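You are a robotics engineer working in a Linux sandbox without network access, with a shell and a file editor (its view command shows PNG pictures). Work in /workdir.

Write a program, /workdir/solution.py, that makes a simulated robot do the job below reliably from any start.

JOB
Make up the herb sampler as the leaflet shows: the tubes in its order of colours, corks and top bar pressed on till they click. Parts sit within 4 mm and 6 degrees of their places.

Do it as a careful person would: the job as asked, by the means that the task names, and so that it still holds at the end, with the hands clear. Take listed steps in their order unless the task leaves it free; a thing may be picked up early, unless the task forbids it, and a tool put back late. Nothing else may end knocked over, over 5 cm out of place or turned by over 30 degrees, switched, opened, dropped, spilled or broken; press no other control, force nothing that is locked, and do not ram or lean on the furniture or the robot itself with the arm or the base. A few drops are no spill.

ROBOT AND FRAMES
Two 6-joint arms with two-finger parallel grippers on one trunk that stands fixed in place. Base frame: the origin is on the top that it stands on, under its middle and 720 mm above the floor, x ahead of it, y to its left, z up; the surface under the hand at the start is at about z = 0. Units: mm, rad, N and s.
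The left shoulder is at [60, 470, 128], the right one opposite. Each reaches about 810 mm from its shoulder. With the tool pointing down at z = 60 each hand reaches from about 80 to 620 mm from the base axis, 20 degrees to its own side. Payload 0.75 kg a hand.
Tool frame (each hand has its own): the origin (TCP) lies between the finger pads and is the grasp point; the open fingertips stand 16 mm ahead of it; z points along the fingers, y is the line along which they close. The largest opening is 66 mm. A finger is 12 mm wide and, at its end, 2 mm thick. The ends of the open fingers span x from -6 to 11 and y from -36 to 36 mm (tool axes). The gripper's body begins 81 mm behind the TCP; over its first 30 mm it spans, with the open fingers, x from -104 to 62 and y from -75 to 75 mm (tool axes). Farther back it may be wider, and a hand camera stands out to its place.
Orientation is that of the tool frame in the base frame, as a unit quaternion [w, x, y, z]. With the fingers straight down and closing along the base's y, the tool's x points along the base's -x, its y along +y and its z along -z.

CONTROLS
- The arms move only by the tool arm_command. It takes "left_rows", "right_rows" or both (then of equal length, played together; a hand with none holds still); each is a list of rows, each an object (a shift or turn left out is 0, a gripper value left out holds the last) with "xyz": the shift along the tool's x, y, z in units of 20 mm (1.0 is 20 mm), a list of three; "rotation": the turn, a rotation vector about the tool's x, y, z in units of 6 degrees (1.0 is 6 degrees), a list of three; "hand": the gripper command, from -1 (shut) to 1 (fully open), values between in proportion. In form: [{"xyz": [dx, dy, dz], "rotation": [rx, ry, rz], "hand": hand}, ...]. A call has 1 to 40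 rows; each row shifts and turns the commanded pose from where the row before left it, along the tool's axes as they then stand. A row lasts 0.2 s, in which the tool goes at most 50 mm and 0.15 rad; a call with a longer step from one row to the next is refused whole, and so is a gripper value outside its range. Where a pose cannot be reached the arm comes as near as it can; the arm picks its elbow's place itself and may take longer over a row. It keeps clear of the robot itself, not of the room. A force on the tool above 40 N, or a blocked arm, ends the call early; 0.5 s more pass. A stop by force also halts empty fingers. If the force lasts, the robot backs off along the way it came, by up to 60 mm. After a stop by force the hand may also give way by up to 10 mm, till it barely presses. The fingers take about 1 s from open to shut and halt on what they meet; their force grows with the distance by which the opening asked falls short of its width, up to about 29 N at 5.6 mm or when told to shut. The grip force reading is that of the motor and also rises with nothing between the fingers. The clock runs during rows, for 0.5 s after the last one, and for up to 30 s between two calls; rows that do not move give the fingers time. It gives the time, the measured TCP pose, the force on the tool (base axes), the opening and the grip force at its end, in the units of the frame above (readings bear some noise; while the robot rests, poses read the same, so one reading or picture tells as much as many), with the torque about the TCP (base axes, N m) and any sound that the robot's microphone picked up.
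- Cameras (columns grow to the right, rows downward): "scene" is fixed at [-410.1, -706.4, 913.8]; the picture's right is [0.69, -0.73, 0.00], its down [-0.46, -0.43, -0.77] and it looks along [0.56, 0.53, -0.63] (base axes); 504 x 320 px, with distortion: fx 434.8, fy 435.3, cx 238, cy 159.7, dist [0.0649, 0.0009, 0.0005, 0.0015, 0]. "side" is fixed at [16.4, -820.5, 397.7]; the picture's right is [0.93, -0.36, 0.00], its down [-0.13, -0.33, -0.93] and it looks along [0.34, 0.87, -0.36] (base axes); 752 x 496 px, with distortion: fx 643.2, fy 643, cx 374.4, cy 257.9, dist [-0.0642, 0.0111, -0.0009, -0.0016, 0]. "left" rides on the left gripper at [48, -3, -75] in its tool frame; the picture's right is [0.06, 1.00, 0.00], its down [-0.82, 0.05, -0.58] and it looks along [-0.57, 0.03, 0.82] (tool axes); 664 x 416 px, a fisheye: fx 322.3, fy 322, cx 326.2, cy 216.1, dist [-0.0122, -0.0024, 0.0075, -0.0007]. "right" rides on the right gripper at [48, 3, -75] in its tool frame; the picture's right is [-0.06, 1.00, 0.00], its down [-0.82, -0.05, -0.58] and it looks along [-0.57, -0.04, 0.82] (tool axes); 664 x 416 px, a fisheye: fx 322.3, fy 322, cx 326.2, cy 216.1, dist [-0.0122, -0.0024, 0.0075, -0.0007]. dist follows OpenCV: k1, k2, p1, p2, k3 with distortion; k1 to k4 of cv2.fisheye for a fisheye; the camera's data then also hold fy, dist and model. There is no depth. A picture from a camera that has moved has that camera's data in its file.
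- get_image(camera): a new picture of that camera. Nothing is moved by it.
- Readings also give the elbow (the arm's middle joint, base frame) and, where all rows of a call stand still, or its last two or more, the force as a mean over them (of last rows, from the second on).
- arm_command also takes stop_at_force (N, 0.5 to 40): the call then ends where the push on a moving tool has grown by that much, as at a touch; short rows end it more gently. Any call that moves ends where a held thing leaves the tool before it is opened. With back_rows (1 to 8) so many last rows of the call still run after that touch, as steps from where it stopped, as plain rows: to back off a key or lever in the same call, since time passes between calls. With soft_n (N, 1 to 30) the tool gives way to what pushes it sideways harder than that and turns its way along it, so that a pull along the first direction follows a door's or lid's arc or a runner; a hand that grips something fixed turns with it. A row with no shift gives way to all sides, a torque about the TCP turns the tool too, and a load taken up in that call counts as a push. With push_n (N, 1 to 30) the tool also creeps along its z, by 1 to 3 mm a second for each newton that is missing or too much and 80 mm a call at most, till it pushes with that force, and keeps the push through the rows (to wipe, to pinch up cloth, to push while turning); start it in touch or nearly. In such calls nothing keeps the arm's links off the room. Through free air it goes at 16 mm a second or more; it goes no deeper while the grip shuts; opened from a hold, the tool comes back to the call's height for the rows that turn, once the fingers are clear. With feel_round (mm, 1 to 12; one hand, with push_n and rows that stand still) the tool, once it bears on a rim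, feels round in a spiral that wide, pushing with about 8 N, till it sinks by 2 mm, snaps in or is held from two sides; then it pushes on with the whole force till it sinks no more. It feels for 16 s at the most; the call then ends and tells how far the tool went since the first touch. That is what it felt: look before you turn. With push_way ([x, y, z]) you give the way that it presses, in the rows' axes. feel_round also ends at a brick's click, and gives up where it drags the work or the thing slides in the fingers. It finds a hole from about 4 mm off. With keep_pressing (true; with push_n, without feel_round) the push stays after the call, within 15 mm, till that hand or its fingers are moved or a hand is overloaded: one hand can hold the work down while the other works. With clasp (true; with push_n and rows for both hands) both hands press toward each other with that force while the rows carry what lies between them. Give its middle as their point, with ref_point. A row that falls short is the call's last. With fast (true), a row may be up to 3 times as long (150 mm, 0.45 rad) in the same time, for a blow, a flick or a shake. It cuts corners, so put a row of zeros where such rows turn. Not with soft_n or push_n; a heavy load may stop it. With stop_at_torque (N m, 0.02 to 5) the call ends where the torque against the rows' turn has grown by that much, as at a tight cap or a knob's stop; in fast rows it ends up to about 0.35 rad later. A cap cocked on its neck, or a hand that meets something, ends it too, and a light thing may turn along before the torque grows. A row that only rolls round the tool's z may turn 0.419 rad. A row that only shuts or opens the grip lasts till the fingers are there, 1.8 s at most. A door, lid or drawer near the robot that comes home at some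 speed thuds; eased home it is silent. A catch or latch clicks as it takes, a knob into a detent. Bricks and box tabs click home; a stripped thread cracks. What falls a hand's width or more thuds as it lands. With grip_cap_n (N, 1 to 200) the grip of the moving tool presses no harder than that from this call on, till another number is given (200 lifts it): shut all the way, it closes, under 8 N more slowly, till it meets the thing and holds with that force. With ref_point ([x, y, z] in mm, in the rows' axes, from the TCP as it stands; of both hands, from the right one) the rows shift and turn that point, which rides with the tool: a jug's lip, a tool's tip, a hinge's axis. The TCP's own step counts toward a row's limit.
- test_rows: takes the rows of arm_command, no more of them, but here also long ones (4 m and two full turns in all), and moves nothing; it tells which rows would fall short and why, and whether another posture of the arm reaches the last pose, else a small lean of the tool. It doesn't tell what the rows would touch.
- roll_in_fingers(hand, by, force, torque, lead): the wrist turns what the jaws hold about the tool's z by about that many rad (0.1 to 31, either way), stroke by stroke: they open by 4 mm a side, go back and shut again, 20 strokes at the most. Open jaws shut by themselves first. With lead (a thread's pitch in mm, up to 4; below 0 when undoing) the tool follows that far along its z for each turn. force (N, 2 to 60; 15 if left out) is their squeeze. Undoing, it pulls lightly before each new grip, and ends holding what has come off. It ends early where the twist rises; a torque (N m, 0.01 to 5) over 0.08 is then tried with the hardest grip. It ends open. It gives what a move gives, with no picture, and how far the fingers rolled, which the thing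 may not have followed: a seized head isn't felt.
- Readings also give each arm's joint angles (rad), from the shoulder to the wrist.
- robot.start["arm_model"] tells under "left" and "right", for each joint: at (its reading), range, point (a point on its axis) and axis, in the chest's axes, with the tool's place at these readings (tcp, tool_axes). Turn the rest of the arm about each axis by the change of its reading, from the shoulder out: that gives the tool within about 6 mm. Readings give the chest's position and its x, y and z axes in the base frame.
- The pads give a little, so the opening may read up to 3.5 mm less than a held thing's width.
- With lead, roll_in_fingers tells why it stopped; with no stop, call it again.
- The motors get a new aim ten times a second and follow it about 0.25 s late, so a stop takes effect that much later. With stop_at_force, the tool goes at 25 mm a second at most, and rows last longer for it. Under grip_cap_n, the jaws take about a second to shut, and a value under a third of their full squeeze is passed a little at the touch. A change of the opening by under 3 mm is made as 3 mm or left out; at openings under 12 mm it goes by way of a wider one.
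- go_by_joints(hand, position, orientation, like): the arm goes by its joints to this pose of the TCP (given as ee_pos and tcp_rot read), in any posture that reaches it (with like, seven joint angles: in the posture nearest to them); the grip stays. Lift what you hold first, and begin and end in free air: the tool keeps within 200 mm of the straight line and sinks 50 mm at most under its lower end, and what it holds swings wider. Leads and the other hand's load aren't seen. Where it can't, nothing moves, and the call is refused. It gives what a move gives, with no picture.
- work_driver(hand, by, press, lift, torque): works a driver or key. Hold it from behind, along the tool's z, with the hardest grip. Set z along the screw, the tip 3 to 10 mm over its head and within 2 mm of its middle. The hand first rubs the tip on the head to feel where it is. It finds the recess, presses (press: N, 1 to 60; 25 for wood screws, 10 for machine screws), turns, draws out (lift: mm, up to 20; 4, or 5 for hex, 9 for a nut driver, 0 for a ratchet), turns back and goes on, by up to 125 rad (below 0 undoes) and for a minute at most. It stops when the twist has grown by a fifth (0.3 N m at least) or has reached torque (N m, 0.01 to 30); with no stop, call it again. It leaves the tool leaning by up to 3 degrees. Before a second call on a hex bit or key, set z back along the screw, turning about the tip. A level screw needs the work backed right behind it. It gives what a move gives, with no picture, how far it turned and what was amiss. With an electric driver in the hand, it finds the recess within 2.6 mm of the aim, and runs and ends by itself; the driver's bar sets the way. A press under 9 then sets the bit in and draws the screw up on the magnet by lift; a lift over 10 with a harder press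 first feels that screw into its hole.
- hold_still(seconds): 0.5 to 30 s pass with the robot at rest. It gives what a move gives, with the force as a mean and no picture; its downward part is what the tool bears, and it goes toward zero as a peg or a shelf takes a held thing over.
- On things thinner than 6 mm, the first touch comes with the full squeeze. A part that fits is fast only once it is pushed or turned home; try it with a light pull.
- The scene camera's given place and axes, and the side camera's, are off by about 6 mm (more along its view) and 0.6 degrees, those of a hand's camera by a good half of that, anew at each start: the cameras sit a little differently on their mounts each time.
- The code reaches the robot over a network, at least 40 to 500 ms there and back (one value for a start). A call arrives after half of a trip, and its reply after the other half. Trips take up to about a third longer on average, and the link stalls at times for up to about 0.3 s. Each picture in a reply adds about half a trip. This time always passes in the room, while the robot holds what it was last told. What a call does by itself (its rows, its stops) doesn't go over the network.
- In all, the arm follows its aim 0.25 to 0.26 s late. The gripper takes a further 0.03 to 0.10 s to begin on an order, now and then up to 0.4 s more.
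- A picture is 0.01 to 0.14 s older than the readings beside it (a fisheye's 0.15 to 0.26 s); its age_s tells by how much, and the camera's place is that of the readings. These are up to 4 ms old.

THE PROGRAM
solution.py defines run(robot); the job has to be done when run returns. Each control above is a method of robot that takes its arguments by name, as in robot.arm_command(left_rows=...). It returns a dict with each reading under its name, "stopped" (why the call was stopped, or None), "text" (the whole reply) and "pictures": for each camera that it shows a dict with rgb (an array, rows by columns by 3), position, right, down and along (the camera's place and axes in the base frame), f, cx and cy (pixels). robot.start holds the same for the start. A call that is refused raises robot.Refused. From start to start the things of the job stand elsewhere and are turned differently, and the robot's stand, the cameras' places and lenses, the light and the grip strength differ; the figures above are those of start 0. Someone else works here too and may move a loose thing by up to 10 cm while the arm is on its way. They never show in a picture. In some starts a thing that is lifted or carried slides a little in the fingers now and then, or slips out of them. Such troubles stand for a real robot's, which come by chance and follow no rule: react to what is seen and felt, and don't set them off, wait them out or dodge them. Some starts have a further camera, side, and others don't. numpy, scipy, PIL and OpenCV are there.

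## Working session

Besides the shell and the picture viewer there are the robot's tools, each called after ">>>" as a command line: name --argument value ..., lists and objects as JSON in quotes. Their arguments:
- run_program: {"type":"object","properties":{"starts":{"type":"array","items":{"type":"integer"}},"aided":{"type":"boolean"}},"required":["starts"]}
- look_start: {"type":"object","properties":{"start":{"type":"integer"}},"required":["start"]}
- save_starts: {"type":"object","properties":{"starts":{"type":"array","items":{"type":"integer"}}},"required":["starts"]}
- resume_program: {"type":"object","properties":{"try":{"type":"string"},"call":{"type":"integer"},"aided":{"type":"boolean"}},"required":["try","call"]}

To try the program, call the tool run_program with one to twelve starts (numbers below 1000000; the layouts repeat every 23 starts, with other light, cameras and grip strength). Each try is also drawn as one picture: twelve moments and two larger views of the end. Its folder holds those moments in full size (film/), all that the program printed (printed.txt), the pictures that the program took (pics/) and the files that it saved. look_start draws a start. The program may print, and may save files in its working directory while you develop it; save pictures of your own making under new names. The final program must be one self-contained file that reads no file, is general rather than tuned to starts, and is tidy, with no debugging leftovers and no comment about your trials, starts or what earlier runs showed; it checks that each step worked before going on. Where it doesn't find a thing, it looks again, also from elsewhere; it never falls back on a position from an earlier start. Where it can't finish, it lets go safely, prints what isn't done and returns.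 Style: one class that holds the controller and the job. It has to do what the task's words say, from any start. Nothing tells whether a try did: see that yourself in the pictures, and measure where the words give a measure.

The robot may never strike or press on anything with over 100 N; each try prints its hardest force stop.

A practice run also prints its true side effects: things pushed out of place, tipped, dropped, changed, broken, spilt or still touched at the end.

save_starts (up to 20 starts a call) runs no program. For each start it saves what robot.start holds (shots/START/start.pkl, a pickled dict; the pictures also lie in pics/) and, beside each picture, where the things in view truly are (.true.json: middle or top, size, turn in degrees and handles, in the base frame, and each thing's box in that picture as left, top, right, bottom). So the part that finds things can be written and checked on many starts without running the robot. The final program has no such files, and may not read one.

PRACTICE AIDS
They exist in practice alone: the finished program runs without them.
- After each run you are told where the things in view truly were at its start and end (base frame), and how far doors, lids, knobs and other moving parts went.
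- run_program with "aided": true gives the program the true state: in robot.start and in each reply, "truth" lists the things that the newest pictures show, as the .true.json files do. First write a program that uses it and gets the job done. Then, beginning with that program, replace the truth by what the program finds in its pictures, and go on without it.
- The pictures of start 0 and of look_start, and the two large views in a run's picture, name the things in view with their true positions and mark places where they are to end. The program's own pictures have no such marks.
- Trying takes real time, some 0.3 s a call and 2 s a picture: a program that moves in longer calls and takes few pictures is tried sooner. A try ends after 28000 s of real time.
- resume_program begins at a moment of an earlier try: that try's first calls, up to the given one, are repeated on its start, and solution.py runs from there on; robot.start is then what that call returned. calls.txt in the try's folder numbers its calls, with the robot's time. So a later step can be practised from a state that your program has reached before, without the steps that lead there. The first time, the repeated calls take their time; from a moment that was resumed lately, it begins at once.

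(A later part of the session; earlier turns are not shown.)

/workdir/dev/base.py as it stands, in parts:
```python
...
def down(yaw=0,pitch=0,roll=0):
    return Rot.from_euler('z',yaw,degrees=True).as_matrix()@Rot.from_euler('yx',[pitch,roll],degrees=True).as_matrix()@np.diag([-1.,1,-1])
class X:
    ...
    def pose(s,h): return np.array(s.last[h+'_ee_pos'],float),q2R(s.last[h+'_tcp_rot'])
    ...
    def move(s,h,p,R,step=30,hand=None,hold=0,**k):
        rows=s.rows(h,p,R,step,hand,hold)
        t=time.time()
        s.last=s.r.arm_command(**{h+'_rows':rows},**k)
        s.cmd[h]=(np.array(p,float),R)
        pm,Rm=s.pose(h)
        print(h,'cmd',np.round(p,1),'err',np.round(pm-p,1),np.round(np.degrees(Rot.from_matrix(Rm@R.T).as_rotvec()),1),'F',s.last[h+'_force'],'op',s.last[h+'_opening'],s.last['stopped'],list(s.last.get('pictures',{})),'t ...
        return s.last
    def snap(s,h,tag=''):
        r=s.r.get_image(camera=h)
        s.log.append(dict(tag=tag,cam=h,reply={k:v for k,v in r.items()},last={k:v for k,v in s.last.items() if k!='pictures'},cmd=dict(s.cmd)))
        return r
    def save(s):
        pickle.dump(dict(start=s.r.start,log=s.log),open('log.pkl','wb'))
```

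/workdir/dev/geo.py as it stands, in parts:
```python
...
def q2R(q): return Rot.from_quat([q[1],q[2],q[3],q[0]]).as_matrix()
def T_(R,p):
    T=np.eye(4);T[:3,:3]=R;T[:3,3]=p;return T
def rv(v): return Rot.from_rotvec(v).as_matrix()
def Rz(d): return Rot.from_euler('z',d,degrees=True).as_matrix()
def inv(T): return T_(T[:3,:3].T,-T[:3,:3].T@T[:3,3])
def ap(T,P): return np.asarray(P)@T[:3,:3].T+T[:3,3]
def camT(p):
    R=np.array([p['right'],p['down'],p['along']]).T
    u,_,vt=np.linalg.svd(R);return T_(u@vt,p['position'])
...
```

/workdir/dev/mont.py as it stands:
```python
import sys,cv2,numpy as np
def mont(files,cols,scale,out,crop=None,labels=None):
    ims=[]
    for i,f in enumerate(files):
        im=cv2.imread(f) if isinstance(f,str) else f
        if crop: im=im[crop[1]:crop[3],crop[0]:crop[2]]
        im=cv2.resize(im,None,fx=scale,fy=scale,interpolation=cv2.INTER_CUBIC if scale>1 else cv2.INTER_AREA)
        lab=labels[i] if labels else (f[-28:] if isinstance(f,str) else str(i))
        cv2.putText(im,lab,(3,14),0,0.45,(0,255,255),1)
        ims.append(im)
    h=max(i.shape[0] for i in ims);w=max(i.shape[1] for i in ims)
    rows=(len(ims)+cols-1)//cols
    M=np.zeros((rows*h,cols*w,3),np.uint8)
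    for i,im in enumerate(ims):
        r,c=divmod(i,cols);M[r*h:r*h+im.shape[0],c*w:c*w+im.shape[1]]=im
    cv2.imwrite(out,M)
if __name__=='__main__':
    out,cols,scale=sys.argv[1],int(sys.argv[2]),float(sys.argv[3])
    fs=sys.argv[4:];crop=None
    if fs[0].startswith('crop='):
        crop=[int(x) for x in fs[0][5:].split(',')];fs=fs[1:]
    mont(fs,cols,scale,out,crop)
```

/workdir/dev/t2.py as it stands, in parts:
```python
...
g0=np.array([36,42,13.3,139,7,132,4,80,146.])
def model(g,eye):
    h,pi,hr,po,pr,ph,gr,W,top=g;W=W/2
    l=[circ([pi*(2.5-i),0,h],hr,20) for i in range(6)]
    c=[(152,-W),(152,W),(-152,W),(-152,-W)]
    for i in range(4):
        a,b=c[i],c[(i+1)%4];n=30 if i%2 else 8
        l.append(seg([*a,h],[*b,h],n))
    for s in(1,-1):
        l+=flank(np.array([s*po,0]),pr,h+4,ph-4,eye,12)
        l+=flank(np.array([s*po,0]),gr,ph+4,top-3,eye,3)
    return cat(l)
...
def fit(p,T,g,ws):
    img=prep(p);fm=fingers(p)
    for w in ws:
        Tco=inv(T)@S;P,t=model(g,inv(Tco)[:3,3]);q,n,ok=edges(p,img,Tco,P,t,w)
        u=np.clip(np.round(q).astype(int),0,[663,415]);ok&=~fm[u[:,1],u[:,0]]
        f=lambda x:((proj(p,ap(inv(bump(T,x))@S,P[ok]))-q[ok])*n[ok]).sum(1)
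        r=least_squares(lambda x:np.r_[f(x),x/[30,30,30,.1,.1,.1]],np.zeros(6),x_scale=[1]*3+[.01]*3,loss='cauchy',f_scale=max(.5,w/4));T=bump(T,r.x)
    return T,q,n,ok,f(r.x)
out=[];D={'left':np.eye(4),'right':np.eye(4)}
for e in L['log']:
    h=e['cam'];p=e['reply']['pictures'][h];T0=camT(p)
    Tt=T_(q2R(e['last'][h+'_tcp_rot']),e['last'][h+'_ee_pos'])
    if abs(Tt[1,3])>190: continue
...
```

```bash
cd /workdir; sed -n 2,6p runs/005_start3/printed.txt; tail -n +7 runs/005_start3/printed.txt | paste - - | sed -e 's/op 65.9 None \[\] t[0-9.]* [0-9.]*s//' -e 's/left cmd//' -e 's/  */ /g' | awk 'NR<=54' | cut -c1-150
cat > dev/t3.py <<'E'
from geo import *
import sys
L=pickle.load(open(sys.argv[1],'rb'))
src=open('t2.py').read()
S=T_(Rz(-87),[334,14,0])
exec(src[src.index('def model'):src.index('out=[];D')])
g0=np.array([36,42,12.85,139,7,132,3.9,80,146.])
Tp=None
for e in L['log']:
    h=e['cam'];p=e['reply']['pictures'][h];T0=camT(p)
    Tt=T_(q2R(e['last'][h+'_tcp_rot']),e['last'][h+'_ee_pos'])
    if Tp is None: M=inv(Tt)@T0
    T=T0.copy();T[:3,:3]=rv(np.radians([-1.5,1.7,3.7]))@T[:3,:3];T[:3,3]+=[8,0,-4]
    r=fit(p,T,g0,[14,10,6,4,3,2]);T=r[0];Tp=T
    Tr=T@inv(M);Tt=T0@inv(M)
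    print((abs(r[4])<.8).sum(),np.round(e['cmd'][h][0]),np.round(Tt[:3,3],1),'dp',np.round(Tr[:3,3]-Tt[:3,3],1),'dR',np.round(np.degrees(Rot.from_matrix(Tr[:3,:3]@Tt[:3,:3].T).as_rotvec()),1))
E
cd dev; python3 t3.py ../runs/005_start3/log.pkl
```

```text
left cmd [330. 110. 190.] err [ 1.8 -0.4  9.2] [-0.7 -0.6  0. ] F [1.6, -1.1, 5.5] op 65.9 None [] t2.7 1.9s
hold [331.7, 109.6, 197.7] [1.6, -0.8, 5.0] [0.925, 0.309, 0.0, 1.255, 0.0, 1.56, 0.925] 3.8
hold [331.5, 109.6, 197.3] [2.3, -1.6, 3.9] [0.925, 0.309, 0.0, 1.257, 0.0, 1.56, 0.925] 4.8
hold [331.4, 109.7, 197.1] [1.7, -1.5, 4.3] [0.925, 0.311, 0.0, 1.257, 0.0, 1.56, 0.925] 5.9
hold [331.4, 109.8, 196.7] [1.6, -0.2, 3.7] [0.925, 0.311, 0.0, 1.258, 0.0, 1.559, 0.925] 7.0
 [332. 110. 190.] err [-0.3 -0.4 6.2] [-0.6 -0.6 0. ] F [0.0, 0.7, 2.5] 	 [0.925, 0.311, 0.0, 1.258, 0.0, 1.559, 0.925] [0.18, 0.19, 0.01]
 [334. 110. 190.] err [-1.7 -0.2 4.7] [-0.5 -0.5 0. ] F [-4.4, 6.0, -1.9] 	 [0.923, 0.314, 0.0, 1.258, 0.0, 1.559, 0.923] [-0.05, 0.0, 0.03]
 [336. 110. 190.] err [-2. 0.7 3. ] [-0.3 -0.3 0.1] F [-7.8, 9.4, -4.8] 	 [0.92, 0.319, 0.0, 1.258, -0.002, 1.559, 0.92] [-0.06, -0.01, 0.02]
 [338. 110. 190.] err [-2.3 -0.1 2.7] [-0.3 -0.3 0.1] F [-9.2, 10.9, -5.8] 	 [0.918, 0.325, 0.0, 1.25, -0.002, 1.56, 0.918] [-0.18, -0.12, 0.04]
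 [340. 110. 190.] err [-2.5 1. 2.5] [-0.3 -0.3 0. ] F [-8.8, 11.2, -5.7] 	 [0.913, 0.326, 0.0, 1.248, -0.002, 1.56, 0.913] [-0.18, -0.09, 0.01]
 [342. 110. 190.] err [-2.9 1.2 2.6] [-0.3 -0.3 0. ] F [-9.8, 10.9, -5.0] 	 [0.911, 0.328, 0.0, 1.243, -0.002, 1.564, 0.909] [-0.15, -0.12, 0.01]
 [340. 110. 190.] err [-0.8 1.1 2.7] [-0.3 -0.3 0. ] F [-3.0, 3.9, -0.8] 	 [0.911, 0.33, 0.0, 1.243, -0.002, 1.564, 0.909] [0.05, 0.05, -0.02]
 [338. 110. 190.] err [0.8 0.8 2.5] [-0.3 -0.3 0.1] F [3.2, -3.1, 4.2] 	 [0.911, 0.33, 0.0, 1.243, -0.002, 1.564, 0.911] [0.15, 0.13, -0.01]
 [336. 110. 190.] err [ 1. -0.1 1.3] [-0.2 -0.3 0.1] F [5.7, -6.0, 4.6] 	 [0.916, 0.33, 0.0, 1.246, -0.002, 1.56, 0.916] [0.14, 0.16, -0.01]
 [334. 110. 190.] err [ 1. -0.4 -0.1] [ 0. -0.1 0.1] F [6.0, -7.3, 5.3] 	 [0.92, 0.33, 0.0, 1.251, -0.002, 1.56, 0.92] [0.18, 0.15, -0.02]
 [332. 110. 190.] err [ 1.2 -1. -1.8] [0.2 0. 0.1] F [6.3, -8.7, 5.1] 	 [0.923, 0.33, 0.0, 1.258, -0.002, 1.559, 0.923] [0.18, 0.18, -0.01]
 [330. 110. 190.] err [ 2.2 -0.6 -3.1] [0.3 0.1 0. ] F [7.5, -8.8, 4.4] 	 [0.925, 0.328, 0.0, 1.262, -0.002, 1.557, 0.925] [0.21, 0.13, 0.0]
 [328. 110. 190.] err [ 1.7 -1.6 -4.6] [0.5 0.3 0. ] F [8.4, -9.9, 4.1] 	 [0.93, 0.328, 0.0, 1.267, -0.002, 1.557, 0.93] [0.18, 0.2, -0.03]
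 [326. 110. 190.] err [ 2.2 -1.7 -5.8] [0.7 0.3 0. ] F [8.2, -9.8, 4.8] 	 [0.934, 0.328, 0.0, 1.272, -0.002, 1.555, 0.932] [0.18, 0.18, -0.01]
 [324. 110. 190.] err [ 2. -2. -8.6] [0.9 0.5 0. ] F [10.1, -12.6, 4.7] 	 [0.937, 0.328, 0.0, 1.281, -0.002, 1.55, 0.937] [0.16, 0.17, -0.02]
 [322. 110. 190.] err [ 2.2 -1.5 -8.6] [0.9 0.6 0. ] F [10.4, -13.0, 4.5] 	 [0.941, 0.325, 0.0, 1.288, -0.002, 1.55, 0.941] [0.15, 0.17, -0.02]
 [320. 110. 190.] err [ 2.6 -1.4 -8.6] [0.9 0.6 0. ] F [10.6, -13.5, 4.0] 	 [0.942, 0.319, 0.0, 1.295, -0.002, 1.546, 0.942] [0.21, 0.15, -0.05]
 [318. 110. 190.] err [ 1.8 -0.8 -9.3] [0.9 0.5 0.1] F [9.6, -12.8, 3.0] 	 [0.948, 0.312, 0.0, 1.309, -0.002, 1.541, 0.948] [0.19, 0.17, -0.03]
 [320. 110. 190.] err [-0.2 -0.7 -9.1] [0.9 0.5 0.1] F [2.2, -4.7, -2.5] 	 [0.948, 0.311, 0.0, 1.309, -0.002, 1.539, 0.948] [-0.04, 0.0, 0.03]
 [322. 110. 190.] err [-0.3 0.1 -8. ] [0.8 0.3 0. ] F [-4.7, 4.3, -6.3] 	 [0.944, 0.311, 0.0, 1.306, -0.002, 1.541, 0.942] [-0.21, -0.1, -0.01]
 [324. 110. 190.] err [-1.3 0.5 -6.9] [0.7 0.3 0. ] F [-5.1, 4.0, -6.1] 	 [0.941, 0.311, 0.0, 1.302, -0.002, 1.543, 0.941] [-0.18, -0.08, 0.02]
 [326. 110. 190.] err [-1.4 0.5 -4.2] [0.5 0.2 0. ] F [-4.7, 7.6, -5.9] 	 [0.937, 0.311, 0.0, 1.293, -0.002, 1.546, 0.935] [-0.19, -0.11, 0.02]
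 [328. 110. 190.] err [-1.3 -0.3 -1.2] [ 0.1 -0.1 0. ] F [-6.3, 8.6, -4.9] 	 [0.934, 0.311, 0.0, 1.285, -0.002, 1.548, 0.932] [-0.2, -0.12, 0.02]
 [330. 110. 190.] err [-2.1 0.2 0. ] [ 0. -0.2 0. ] F [-7.0, 8.9, -4.7] 	 [0.932, 0.311, 0.0, 1.279, -0.002, 1.55, 0.93] [-0.19, -0.12, 0.01]
 [330. 112. 190.] err [-0.4 -0.9 0.2] [ 0. -0.2 0. ] F [1.2, -2.5, 0.7] 	 [0.927, 0.311, 0.0, 1.279, -0.002, 1.55, 0.927] [-0.03, 0.01, 0.02]
 [330. 114. 190.] err [ 0.1 -2.4 0.1] [ 0. -0.2 0. ] F [5.2, -6.5, 4.1] 	 [0.925, 0.311, 0.0, 1.279, -0.002, 1.55, 0.925] [0.11, 0.05, 0.03]
 [330. 116. 190.] err [-0.3 -2.1 -3.3] [0.5 0.1 0. ] F [6.7, -9.4, 4.6] 	 [0.923, 0.311, 0.0, 1.292, -0.002, 1.546, 0.923] [0.17, 0.16, 0.04]
 [330. 118. 190.] err [ 0.6 -2.3 -5.6] [0.6 0.3 0.1] F [8.4, -11.4, 4.2] 	 [0.92, 0.311, 0.0, 1.299, -0.002, 1.543, 0.92] [0.23, 0.15, 0.04]
 [330. 120. 190.] err [ 0.4 -2.8 -8.1] [0.8 0.5 0.1] F [8.1, -12.7, 3.2] 	 [0.918, 0.309, 0.0, 1.309, -0.002, 1.541, 0.918] [0.08, 0.1, 0.03]
 [330. 122. 190.] err [ 0.7 -2.5 -8.8] [0.9 0.5 0. ] F [10.2, -13.4, 3.3] 	 [0.915, 0.305, 0.0, 1.318, -0.002, 1.538, 0.915] [0.17, 0.13, 0.01]
 [330. 120. 190.] err [ 0.7 -0.5 -8.7] [0.8 0.5 0.1] F [2.8, -4.5, -1.1] 	 [0.913, 0.304, 0.0, 1.318, -0.002, 1.538, 0.915] [0.03, 0.08, -0.02]
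 [330. 118. 190.] err [ 0.5 1.2 -8.4] [0.8 0.5 0.1] F [-0.5, 2.6, -5.2] 	 [0.915, 0.304, 0.0, 1.318, -0.002, 1.538, 0.915] [-0.08, -0.06, 0.04]
 [330. 116. 190.] err [ 0.6 2.2 -6.3] [0.6 0.2 0.1] F [-4.1, 7.1, -6.2] 	 [0.916, 0.304, 0.0, 1.311, -0.002, 1.538, 0.916] [-0.17, -0.09, -0.03]
 [330. 114. 190.] err [ 0.4 2.4 -3.5] [0.2 0.1 0.1] F [-5.5, 9.2, -6.4] 	 [0.918, 0.304, 0.0, 1.302, -0.002, 1.543, 0.92] [-0.18, -0.14, -0.04]
 [330. 112. 190.] err [ 0. 2.6 -1.2] [ 0.1 -0.1 0.1] F [-6.2, 9.1, -6.2] 	 [0.922, 0.304, 0.0, 1.293, -0.002, 1.545, 0.922] [-0.2, -0.13, -0.03]
 [330. 110. 190.] err [0. 2.6 2.7] [-0.3 -0.3 0. ] F [-7.9, 11.1, -5.7] 	 [0.925, 0.304, 0.0, 1.281, -0.002, 1.55, 0.925] [-0.24, -0.15, -0.04]
 [330. 108. 190.] err [-0.1 2.4 2.6] [-0.3 -0.3 0. ] F [-7.3, 11.7, -6.3] 	 [0.929, 0.311, 0.0, 1.272, -0.002, 1.552, 0.927] [-0.18, -0.12, -0.01]
 [330. 106. 190.] err [-0.3 2. 2.5] [-0.3 -0.3 0. ] F [-8.6, 12.8, -5.1] 	 [0.93, 0.316, 0.0, 1.262, -0.002, 1.555, 0.93] [-0.19, -0.13, -0.01]
 [330. 104. 190.] err [-0.4 2. 2.9] [-0.3 -0.3 0. ] F [-7.2, 8.6, -5.0] 	 [0.934, 0.323, 0.0, 1.251, -0.002, 1.56, 0.934] [-0.12, -0.03, 0.0]
 [330. 102. 190.] err [-0.9 2.4 2.7] [-0.3 -0.3 0. ] F [-8.5, 12.8, -5.9] 	 [0.937, 0.326, 0.0, 1.246, -0.002, 1.562, 0.937] [-0.19, -0.11, -0.03]
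 [330. 100. 190.] err [-1.1 2.1 3.5] [-0.3 -0.3 0. ] F [-6.7, 10.4, -4.7] 	 [0.941, 0.332, 0.0, 1.236, -0.002, 1.567, 0.941] [-0.08, -0.04, -0.02]
 [330. 98. 190.] err [-0.7 2.7 3.1] [-0.3 -0.3 0. ] F [-8.2, 12.6, -6.4] 	 [0.942, 0.337, 0.0, 1.229, -0.002, 1.567, 0.941] [-0.17, -0.13, -0.03]
 [330. 100. 190.] err [-0.7 0.6 3.2] [-0.3 -0.3 0. ] F [-2.3, 5.0, -1.1] 	 [0.942, 0.337, 0.0, 1.229, -0.002, 1.567, 0.941] [-0.06, 0.0, 0.03]
 [330. 102. 190.] err [-0.7 -1.4 3.1] [-0.3 -0.3 0. ] F [2.4, -4.0, 3.6] 	 [0.942, 0.337, 0.0, 1.229, -0.002, 1.567, 0.941] [-0.04, -0.01, 0.04]
 [330. 104. 190.] err [-0.6 -1.5 1. ] [ 0. -0.2 0. ] F [5.6, -8.0, 5.6] 	 [0.939, 0.337, 0.0, 1.236, -0.002, 1.567, 0.937] [0.2, 0.15, 0.05]
 [330. 106. 190.] err [ 0. -1.6 -1.6] [0.3 0. 0. ] F [6.0, -9.1, 4.8] 	 [0.935, 0.337, 0.0, 1.244, -0.002, 1.564, 0.934] [0.17, 0.14, 0.06]
 [330. 108. 190.] err [ 0.6 -1.9 -4.4] [0.6 0.2 0. ] F [7.4, -11.2, 4.7] 	 [0.932, 0.337, 0.0, 1.255, -0.002, 1.559, 0.932] [0.17, 0.15, 0.02]
 [330. 110. 190.] err [ 1.6 -1.8 -7.4] [0.7 0.3 0. ] F [8.5, -11.8, 5.0] 	 [0.929, 0.337, 0.0, 1.265, -0.002, 1.555, 0.927] [0.17, 0.13, 0.03]
 [330. 110. 192.] err [ 1.5 -1.4 -9.3] [0.8 0.3 0. ] F [3.1, -5.0, -1.9] 	 [0.929, 0.337, 0.0, 1.265, -0.002, 1.557, 0.927] [-0.16, -0.14, 0.04]
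 [330. 110. 194.] err [ 0.7 -0.3 -10.8] [1. 0.6 0. ] F [-0.9, 0.0, -4.8] 	 [0.929, 0.335, 0.0, 1.265, -0.002, 1.562, 0.927] [-0.16, -0.14, -0.02]
 [330. 110. 196.] err [ 0.5 -0.1 -11.1] [1.1 0.7 0. ] F [-1.8, 3.7, -6.6] 	 [0.929, 0.335, 0.0, 1.26, -0.002, 1.569, 0.927] [-0.16, -0.12, -0.01]
 [330. 110. 198.] err [ 0. 0.5 -12.3] [1.1 0.7 0. ] F [-1.3, 1.4, -6.2] 	 [0.929, 0.335, 0.0, 1.258, -0.002, 1.574, 0.927] [-0.17, -0.16, 0.02]
 [330. 110. 200.] err [ -0.2 0.6 -12.7] [1.3 0.8 0. ] F [-2.1, 2.4, -6.6] 	 [0.927, 0.333, 0.0, 1.253, -0.002, 1.581, 0.927] [-0.21, -0.13, -0.02]
 [330. 110. 202.] err [ 0.1 0.5 -11.8] [1.1 0.7 0. ] F [-2.6, 2.9, -6.6] 	 [0.927, 0.333, 0.0, 1.244, -0.002, 1.588, 0.927] [-0.17, -0.13, 0.03]
219 [330. 110. 190.] [331.4 109.8 196.7] dp [ 4.6  0.5 -9.5] dR [-1.6  1.5  4.5]
221 [336. 110. 190.] [333.8 110.8 193.1] dp [ 4.8  0.4 -9.6] dR [-1.5  1.4  4.5]
233 [342. 110. 190.] [338.8 111.4 192.8] dp [ 4.7  0.2 -9.5] dR [-1.5  1.4  4.5]
230 [336. 110. 190.] [336.8 110.  191.5] dp [ 5.   0.6 -9.6] dR [-1.6  1.5  4.5]
214 [330. 110. 190.] [332.1 109.7 186.8] dp [ 4.6  0.3 -9.6] dR [-1.5  1.4  4.5]
209 [324. 110. 190.] [325.7 108.1 181.7] dp [ 4.2  0.7 -9.6] dR [-1.4  1.2  4.6]
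215 [318. 110. 190.] [319.5 109.5 181.1] dp [ 4.1  0.4 -9.9] dR [-1.4  1.1  4.6]
216 [324. 110. 190.] [322.4 110.5 183.3] dp [ 4.1  0.4 -9.7] dR [-1.4  1.3  4.6]
207 [330. 110. 190.] [328.  110.2 190.3] dp [ 4.   0.4 -9.8] dR [-1.5  1.4  4.5]
209 [330. 116. 190.] [329.7 114.  186.7] dp [ 4.1  0.4 -9.6] dR [-1.6  1.3  4.5]
204 [330. 122. 190.] [330.7 119.7 181.3] dp [ 4.1  0.5 -9.4] dR [-1.4  1.2  4.6]
206 [330. 116. 190.] [330.5 118.5 183.7] dp [ 4.4  0.5 -9.9] dR [-1.5  1.3  4.6]
211 [330. 110. 190.] [329.7 112.5 192.8] dp [ 4.7  0.7 -9.7] dR [-1.6  1.4  4.5]
211 [330. 104. 190.] [329.4 105.8 193.1] dp [ 4.8  0.8 -9.6] dR [-1.6  1.4  4.5]
211 [330.  98. 190.] [329.2 100.6 193.4] dp [ 4.7  1.  -9.8] dR [-1.6  1.5  4.4]
211 [330. 104. 190.] [329.3 102.7 190.9] dp [ 5.   0.6 -9.3] dR [-1.6  1.4  4.5]
213 [330. 110. 190.] [331.2 108.4 182.5] dp [ 4.8  0.4 -9.2] dR [-1.5  1.4  4.5]
208 [330. 110. 196.] [330.1 110.2 184.7] dp [ 4.5  0.6 -9.6] dR [-1.4  1.3  4.5]
214 [330. 110. 202.] [330.  110.5 190.4] dp [ 4.4  0.6 -9.8] dR [-1.4  1.3  4.5]
214 [330. 110. 196.] [331.1 108.9 190.1] dp [ 4.7  0.4 -9.6] dR [-1.5  1.4  4.5]
211 [330. 110. 190.] [330.6 109.7 183.4] dp [ 4.6  0.3 -9.7] dR [-1.5  1.3  4.5]
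209 [330. 110. 184.] [331.  108.8 180.6] dp [ 4.7  0.6 -9.8] dR [-1.5  1.3  4.5]
205 [330. 110. 178.] [330.8 109.3 174.6] dp [ 4.5  0.4 -9.5] dR [-1.5  1.3  4.6]
203 [330. 110. 184.] [329.5 111.  175.8] dp [ 4.5  0.4 -9.6] dR [-1.4  1.3  4.6]
208 [330. 110. 190.] [329.6 110.9 181.5] dp [ 4.5  0.6 -9.8] dR [-1.5  1.3  4.5]
```

```bash
cd /workdir; cat >> dev/geo.py <<'E'
JI=[0,1,3,4,5,6]
def arm(st,h):
    m=st['arm_model'][h];c=np.array([0,0,128.])
    A=np.array(m['axis'])[JI];A/=np.linalg.norm(A,axis=1)[:,None]
    u,_,vt=np.linalg.svd(np.array(m['tool_axes']).T)
    return dict(at=np.array(m['at'])[JI],P=np.array(m['point'])[JI]+st['chest position'],A=A,T=T_(u@vt,np.array(m['tcp'])+st['chest position']),rng=np.array(m['range'])[JI])
def fk(a,q):
    M=np.eye(4);ax=[];pt=[]
    for i in range(6):
        ax.append(M[:3,:3]@a['A'][i]);pt.append(ap(M,a['P'][i]))
        R=rv(a['A'][i]*(q[i]-a['at'][i]));M=M@T_(R,a['P'][i]-R@a['P'][i])
    T=M@a['T'];ax=np.array(ax)
    return T,np.c_[np.cross(ax,T[:3,3]-np.array(pt)),ax].T
def dif(T,U): return np.r_[T[:3,3]-U[:3,3],Rot.from_matrix(T[:3,:3]@U[:3,:3].T).as_rotvec()]
def ik(a,T,q):
    q=np.array(q,float)
    for i in range(30):
        U,J=fk(a,q);d=np.linalg.solve(J,dif(T,U));q+=d/max(1,abs(d).max()/.3)
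        if abs(d).max()<1e-6:break
    return q
E
cat > dev/t4.py <<'E'
from geo import *
import re,matplotlib
E
python3 -c "import matplotlib; print(matplotlib.__version__)"; cat > dev/t4.py <<'E'
from geo import *
import re
L=pickle.load(open('../runs/005_start3/log.pkl','rb'));a=arm(L['start'],'left')
ls=open('../runs/005_start3/printed.txt').read().split('\n')[6:]
nums=lambda s:[np.array([float(x) for x in re.split('[ ,]+',g.strip())]) for g in re.findall(r'\[([-0-9., ]+)\]',s)]
E=[];TA=[]
for l1,l2 in zip(ls[::2],ls[1::2]):
    if not l1.startswith('left'):break
    c,er,eR,F=nums(l1);q,tq=nums(l2);q=q[JI]
    T,J=fk(a,q);qc=ik(a,T_(np.diag([-1.,1,-1]),c),q)
    tau=J.T@np.r_[F/1000,tq];E.append(qc-q);TA.append(tau)
    if len(E)%12==0:print(np.round(T[:3,3]-c-er,1),np.round((qc-q)*1000,1),np.round(tau,2))
E=np.array(E)*1000;TA=np.array(TA)
for j in range(6):
    k=np.polyfit(TA[:,j],E[:,j],1);print(j,'mrad/Nm',k.round(2),'res',np.std(np.polyval(k,TA[:,j])-E[:,j]).round(2),'e',np.percentile(E[:,j],[3,97]).round(1),'tau',np.percentile(TA[:,j],[3,97]).round(2))
L=pickle.load(open('../runs/004_start3/log.pkl','rb'))
for e in L['log'][::3]:
    h=e['cam'];a=arm(L['start'],h);T,J=fk(a,np.array(e['last'][h+'_joint angles'])[JI]);print(np.round(dif(T,T_(q2R(e['last'][h+'_tcp_rot']),e['last'][h+'_ee_pos']))*[1,1,1,57,57,57],1))
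E
cd dev; python3 t4.py
```

```text
[ 0.  -0.2  0.6] [  1.7 -11.1   8.2   2.7  -2.1   0.8] [-0.31 -1.06 -3.44 -0.16 -2.05 -0.  ]
[-0.1 -0.3  0. ] [-5.3  5.9 -8.8  2.7  4.9 -4.2] [0.12 1.18 3.51 0.08 2.04 0.01]
[-0.2 -0.2 -0.1] [  1.7  12.9 -10.8   2.7   4.9   0.8] [-0.13  1.39  4.21 -0.05  2.45 -0.04]
[-0.7 -0.3 -0.1] [ -2.3 -20.1   5.2   2.7  -0.1  -1.2] [ 0.09 -1.26 -4.31  0.05 -2.67  0.03]
[ 0.3  0.1 -0.2] [ -0.3 -15.1  -0.8   2.7   1.9  -1.2] [-0.02 -0.34 -3.98 -0.01 -2.87  0.02]
[-0.5 -0.6 -0.4] [ -2.3 -11.1 -12.8   2.7   6.9  -1.2] [0.13 2.29 3.   0.1  1.01 0.02]
0 mrad/Nm [-4.3  -1.63] res 1.72 e [-5.2  2.6] tau [-0.52  0.54]
1 mrad/Nm [ 2.1  -7.29] res 11.78 e [-23.8  15.2] tau [-1.43  2.5 ]
2 mrad/Nm [-2.27 -3.15] res 3.24 e [-14.4   9.5] tau [-4.55  4.47]
3 mrad/Nm [0.02 2.65] res 0.33 e [2.7 2.7] tau [-0.21  0.28]
4 mrad/Nm [1.36 2.76] res 2.25 e [-3.7  7.5] tau [-3.07  2.79]
5 mrad/Nm [-45.47  -1.5 ] res 1.52 e [-5.5  1.4] tau [-0.04  0.05]
[-0.5 -0.4  0.2 -0.1  0.1 -0. ]
[ 0.1 -0.2 -0.  -0.   0.   0.1]
[ 0.   0.  -0.3  0.1  0.   0. ]
[-0.2 -0.5  0.7 -0.1 -0.1 -0. ]
[ 0.  -0.4  0.6 -0.1 -0.1 -0. ]
[-0.5 -0.3  0.2 -0.1  0.1  0. ]
[-0.7  0.1 -0.   0.   0.1  0.1]
[ 0.2 -0.3 -0.3 -0.1  0.  -0.1]
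[-0.5 -0.4  0.2 -0.1  0.1  0. ]Traceback (most recent call last):
  File "<string>", line 1, in <module>
    import matplotlib; print(matplotlib.__version__)
    ^^^^^^^^^^^^^^^^^
ModuleNotFoundError: No module named 'matplotlib'
```

```bash
cd /workdir; cat > dev/e3.py <<'E'
def run(robot):
    x=X(robot);st=robot.start;t0=time.time()
    A={h:arm(st,h) for h in('left','right')}
    def qm(h):
        p,R=x.pose(h);return ik(A[h],T_(R,p),np.array(x.last[h+'_joint angles'])[JI])
    def report(h,tag):
        q=qm(h);qc=ik(A[h],T_(x.cmd[h][1],x.cmd[h][0]),q)
        print('E',h,tag,np.round(q,2).tolist(),np.round((qc-q)*1000,1).tolist())
    for h,s in(('left',1),('right',-1)):
        o='right' if s>0 else 'left'
        x.move(o,[280,-s*400,280],down())
        for p in([330,s*330,190],[330,s*180,200],[320,s*40,190]):
            qq=Rot.from_matrix(down()).as_quat()
            x.last=robot.go_by_joints(hand=h,position=p,orientation=[qq[3],*qq[:3]]);x.cmd[h]=(np.array(p,float),down());report(h,'gbj %.1f'%x.last['time_s'])
            x.last=robot.hold_still(seconds=.5);report(h,'held')
            q0=ik(A[h],T_(down(),p),qm(h))
            for d in(1,-1,1):
                T,_=fk(A[h],q0+d*np.array([.03,-.04,.04,.03,.03,.03]))
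                x.move(h,T[:3,3],T[:3,:3],step=8,hold=2);report(h,'d%d'%d)
        for p,R in [([270,s*130,260],down()),([330,s*110,200],down()),([330,s*110,200],down(s*45)),([330,s*110,200],down(-s*45)),([330,s*110,200],down(-s*90)),([330,s*200,220],down(-s*90)),([330,s*50,200],down(-s*90)),([330,s*20,210],down(-s*90,-20)),([330,-s*40,210],down(-s*90,-35)),([330,s*50,200],down(-s*90)),([330,s*50,200],down()),([330,s*50,200],down(s*90)),([330,s*50,200],down()),([250,s*50,210],down(0,-20)),([250,s*50,200],down(0,0,s*-20)),([220,s*100,170],down(0)),([300,s*250,230],down(0,0,s*-20)),([300,s*300,250],down(-s*60))]:
            x.move(h,p,R,hold=4);report(h,'pose');x.snap(h)
        for g in(0.3,-0.25,-1,1):
            x.move(h,p,R,hand=g,hold=3);x.snap(h,'finger')
    x.save();print('real',time.time()-t0)
E
cat dev/base.py dev/geo.py dev/e3.py > solution.py
```

```text
(no output)
```

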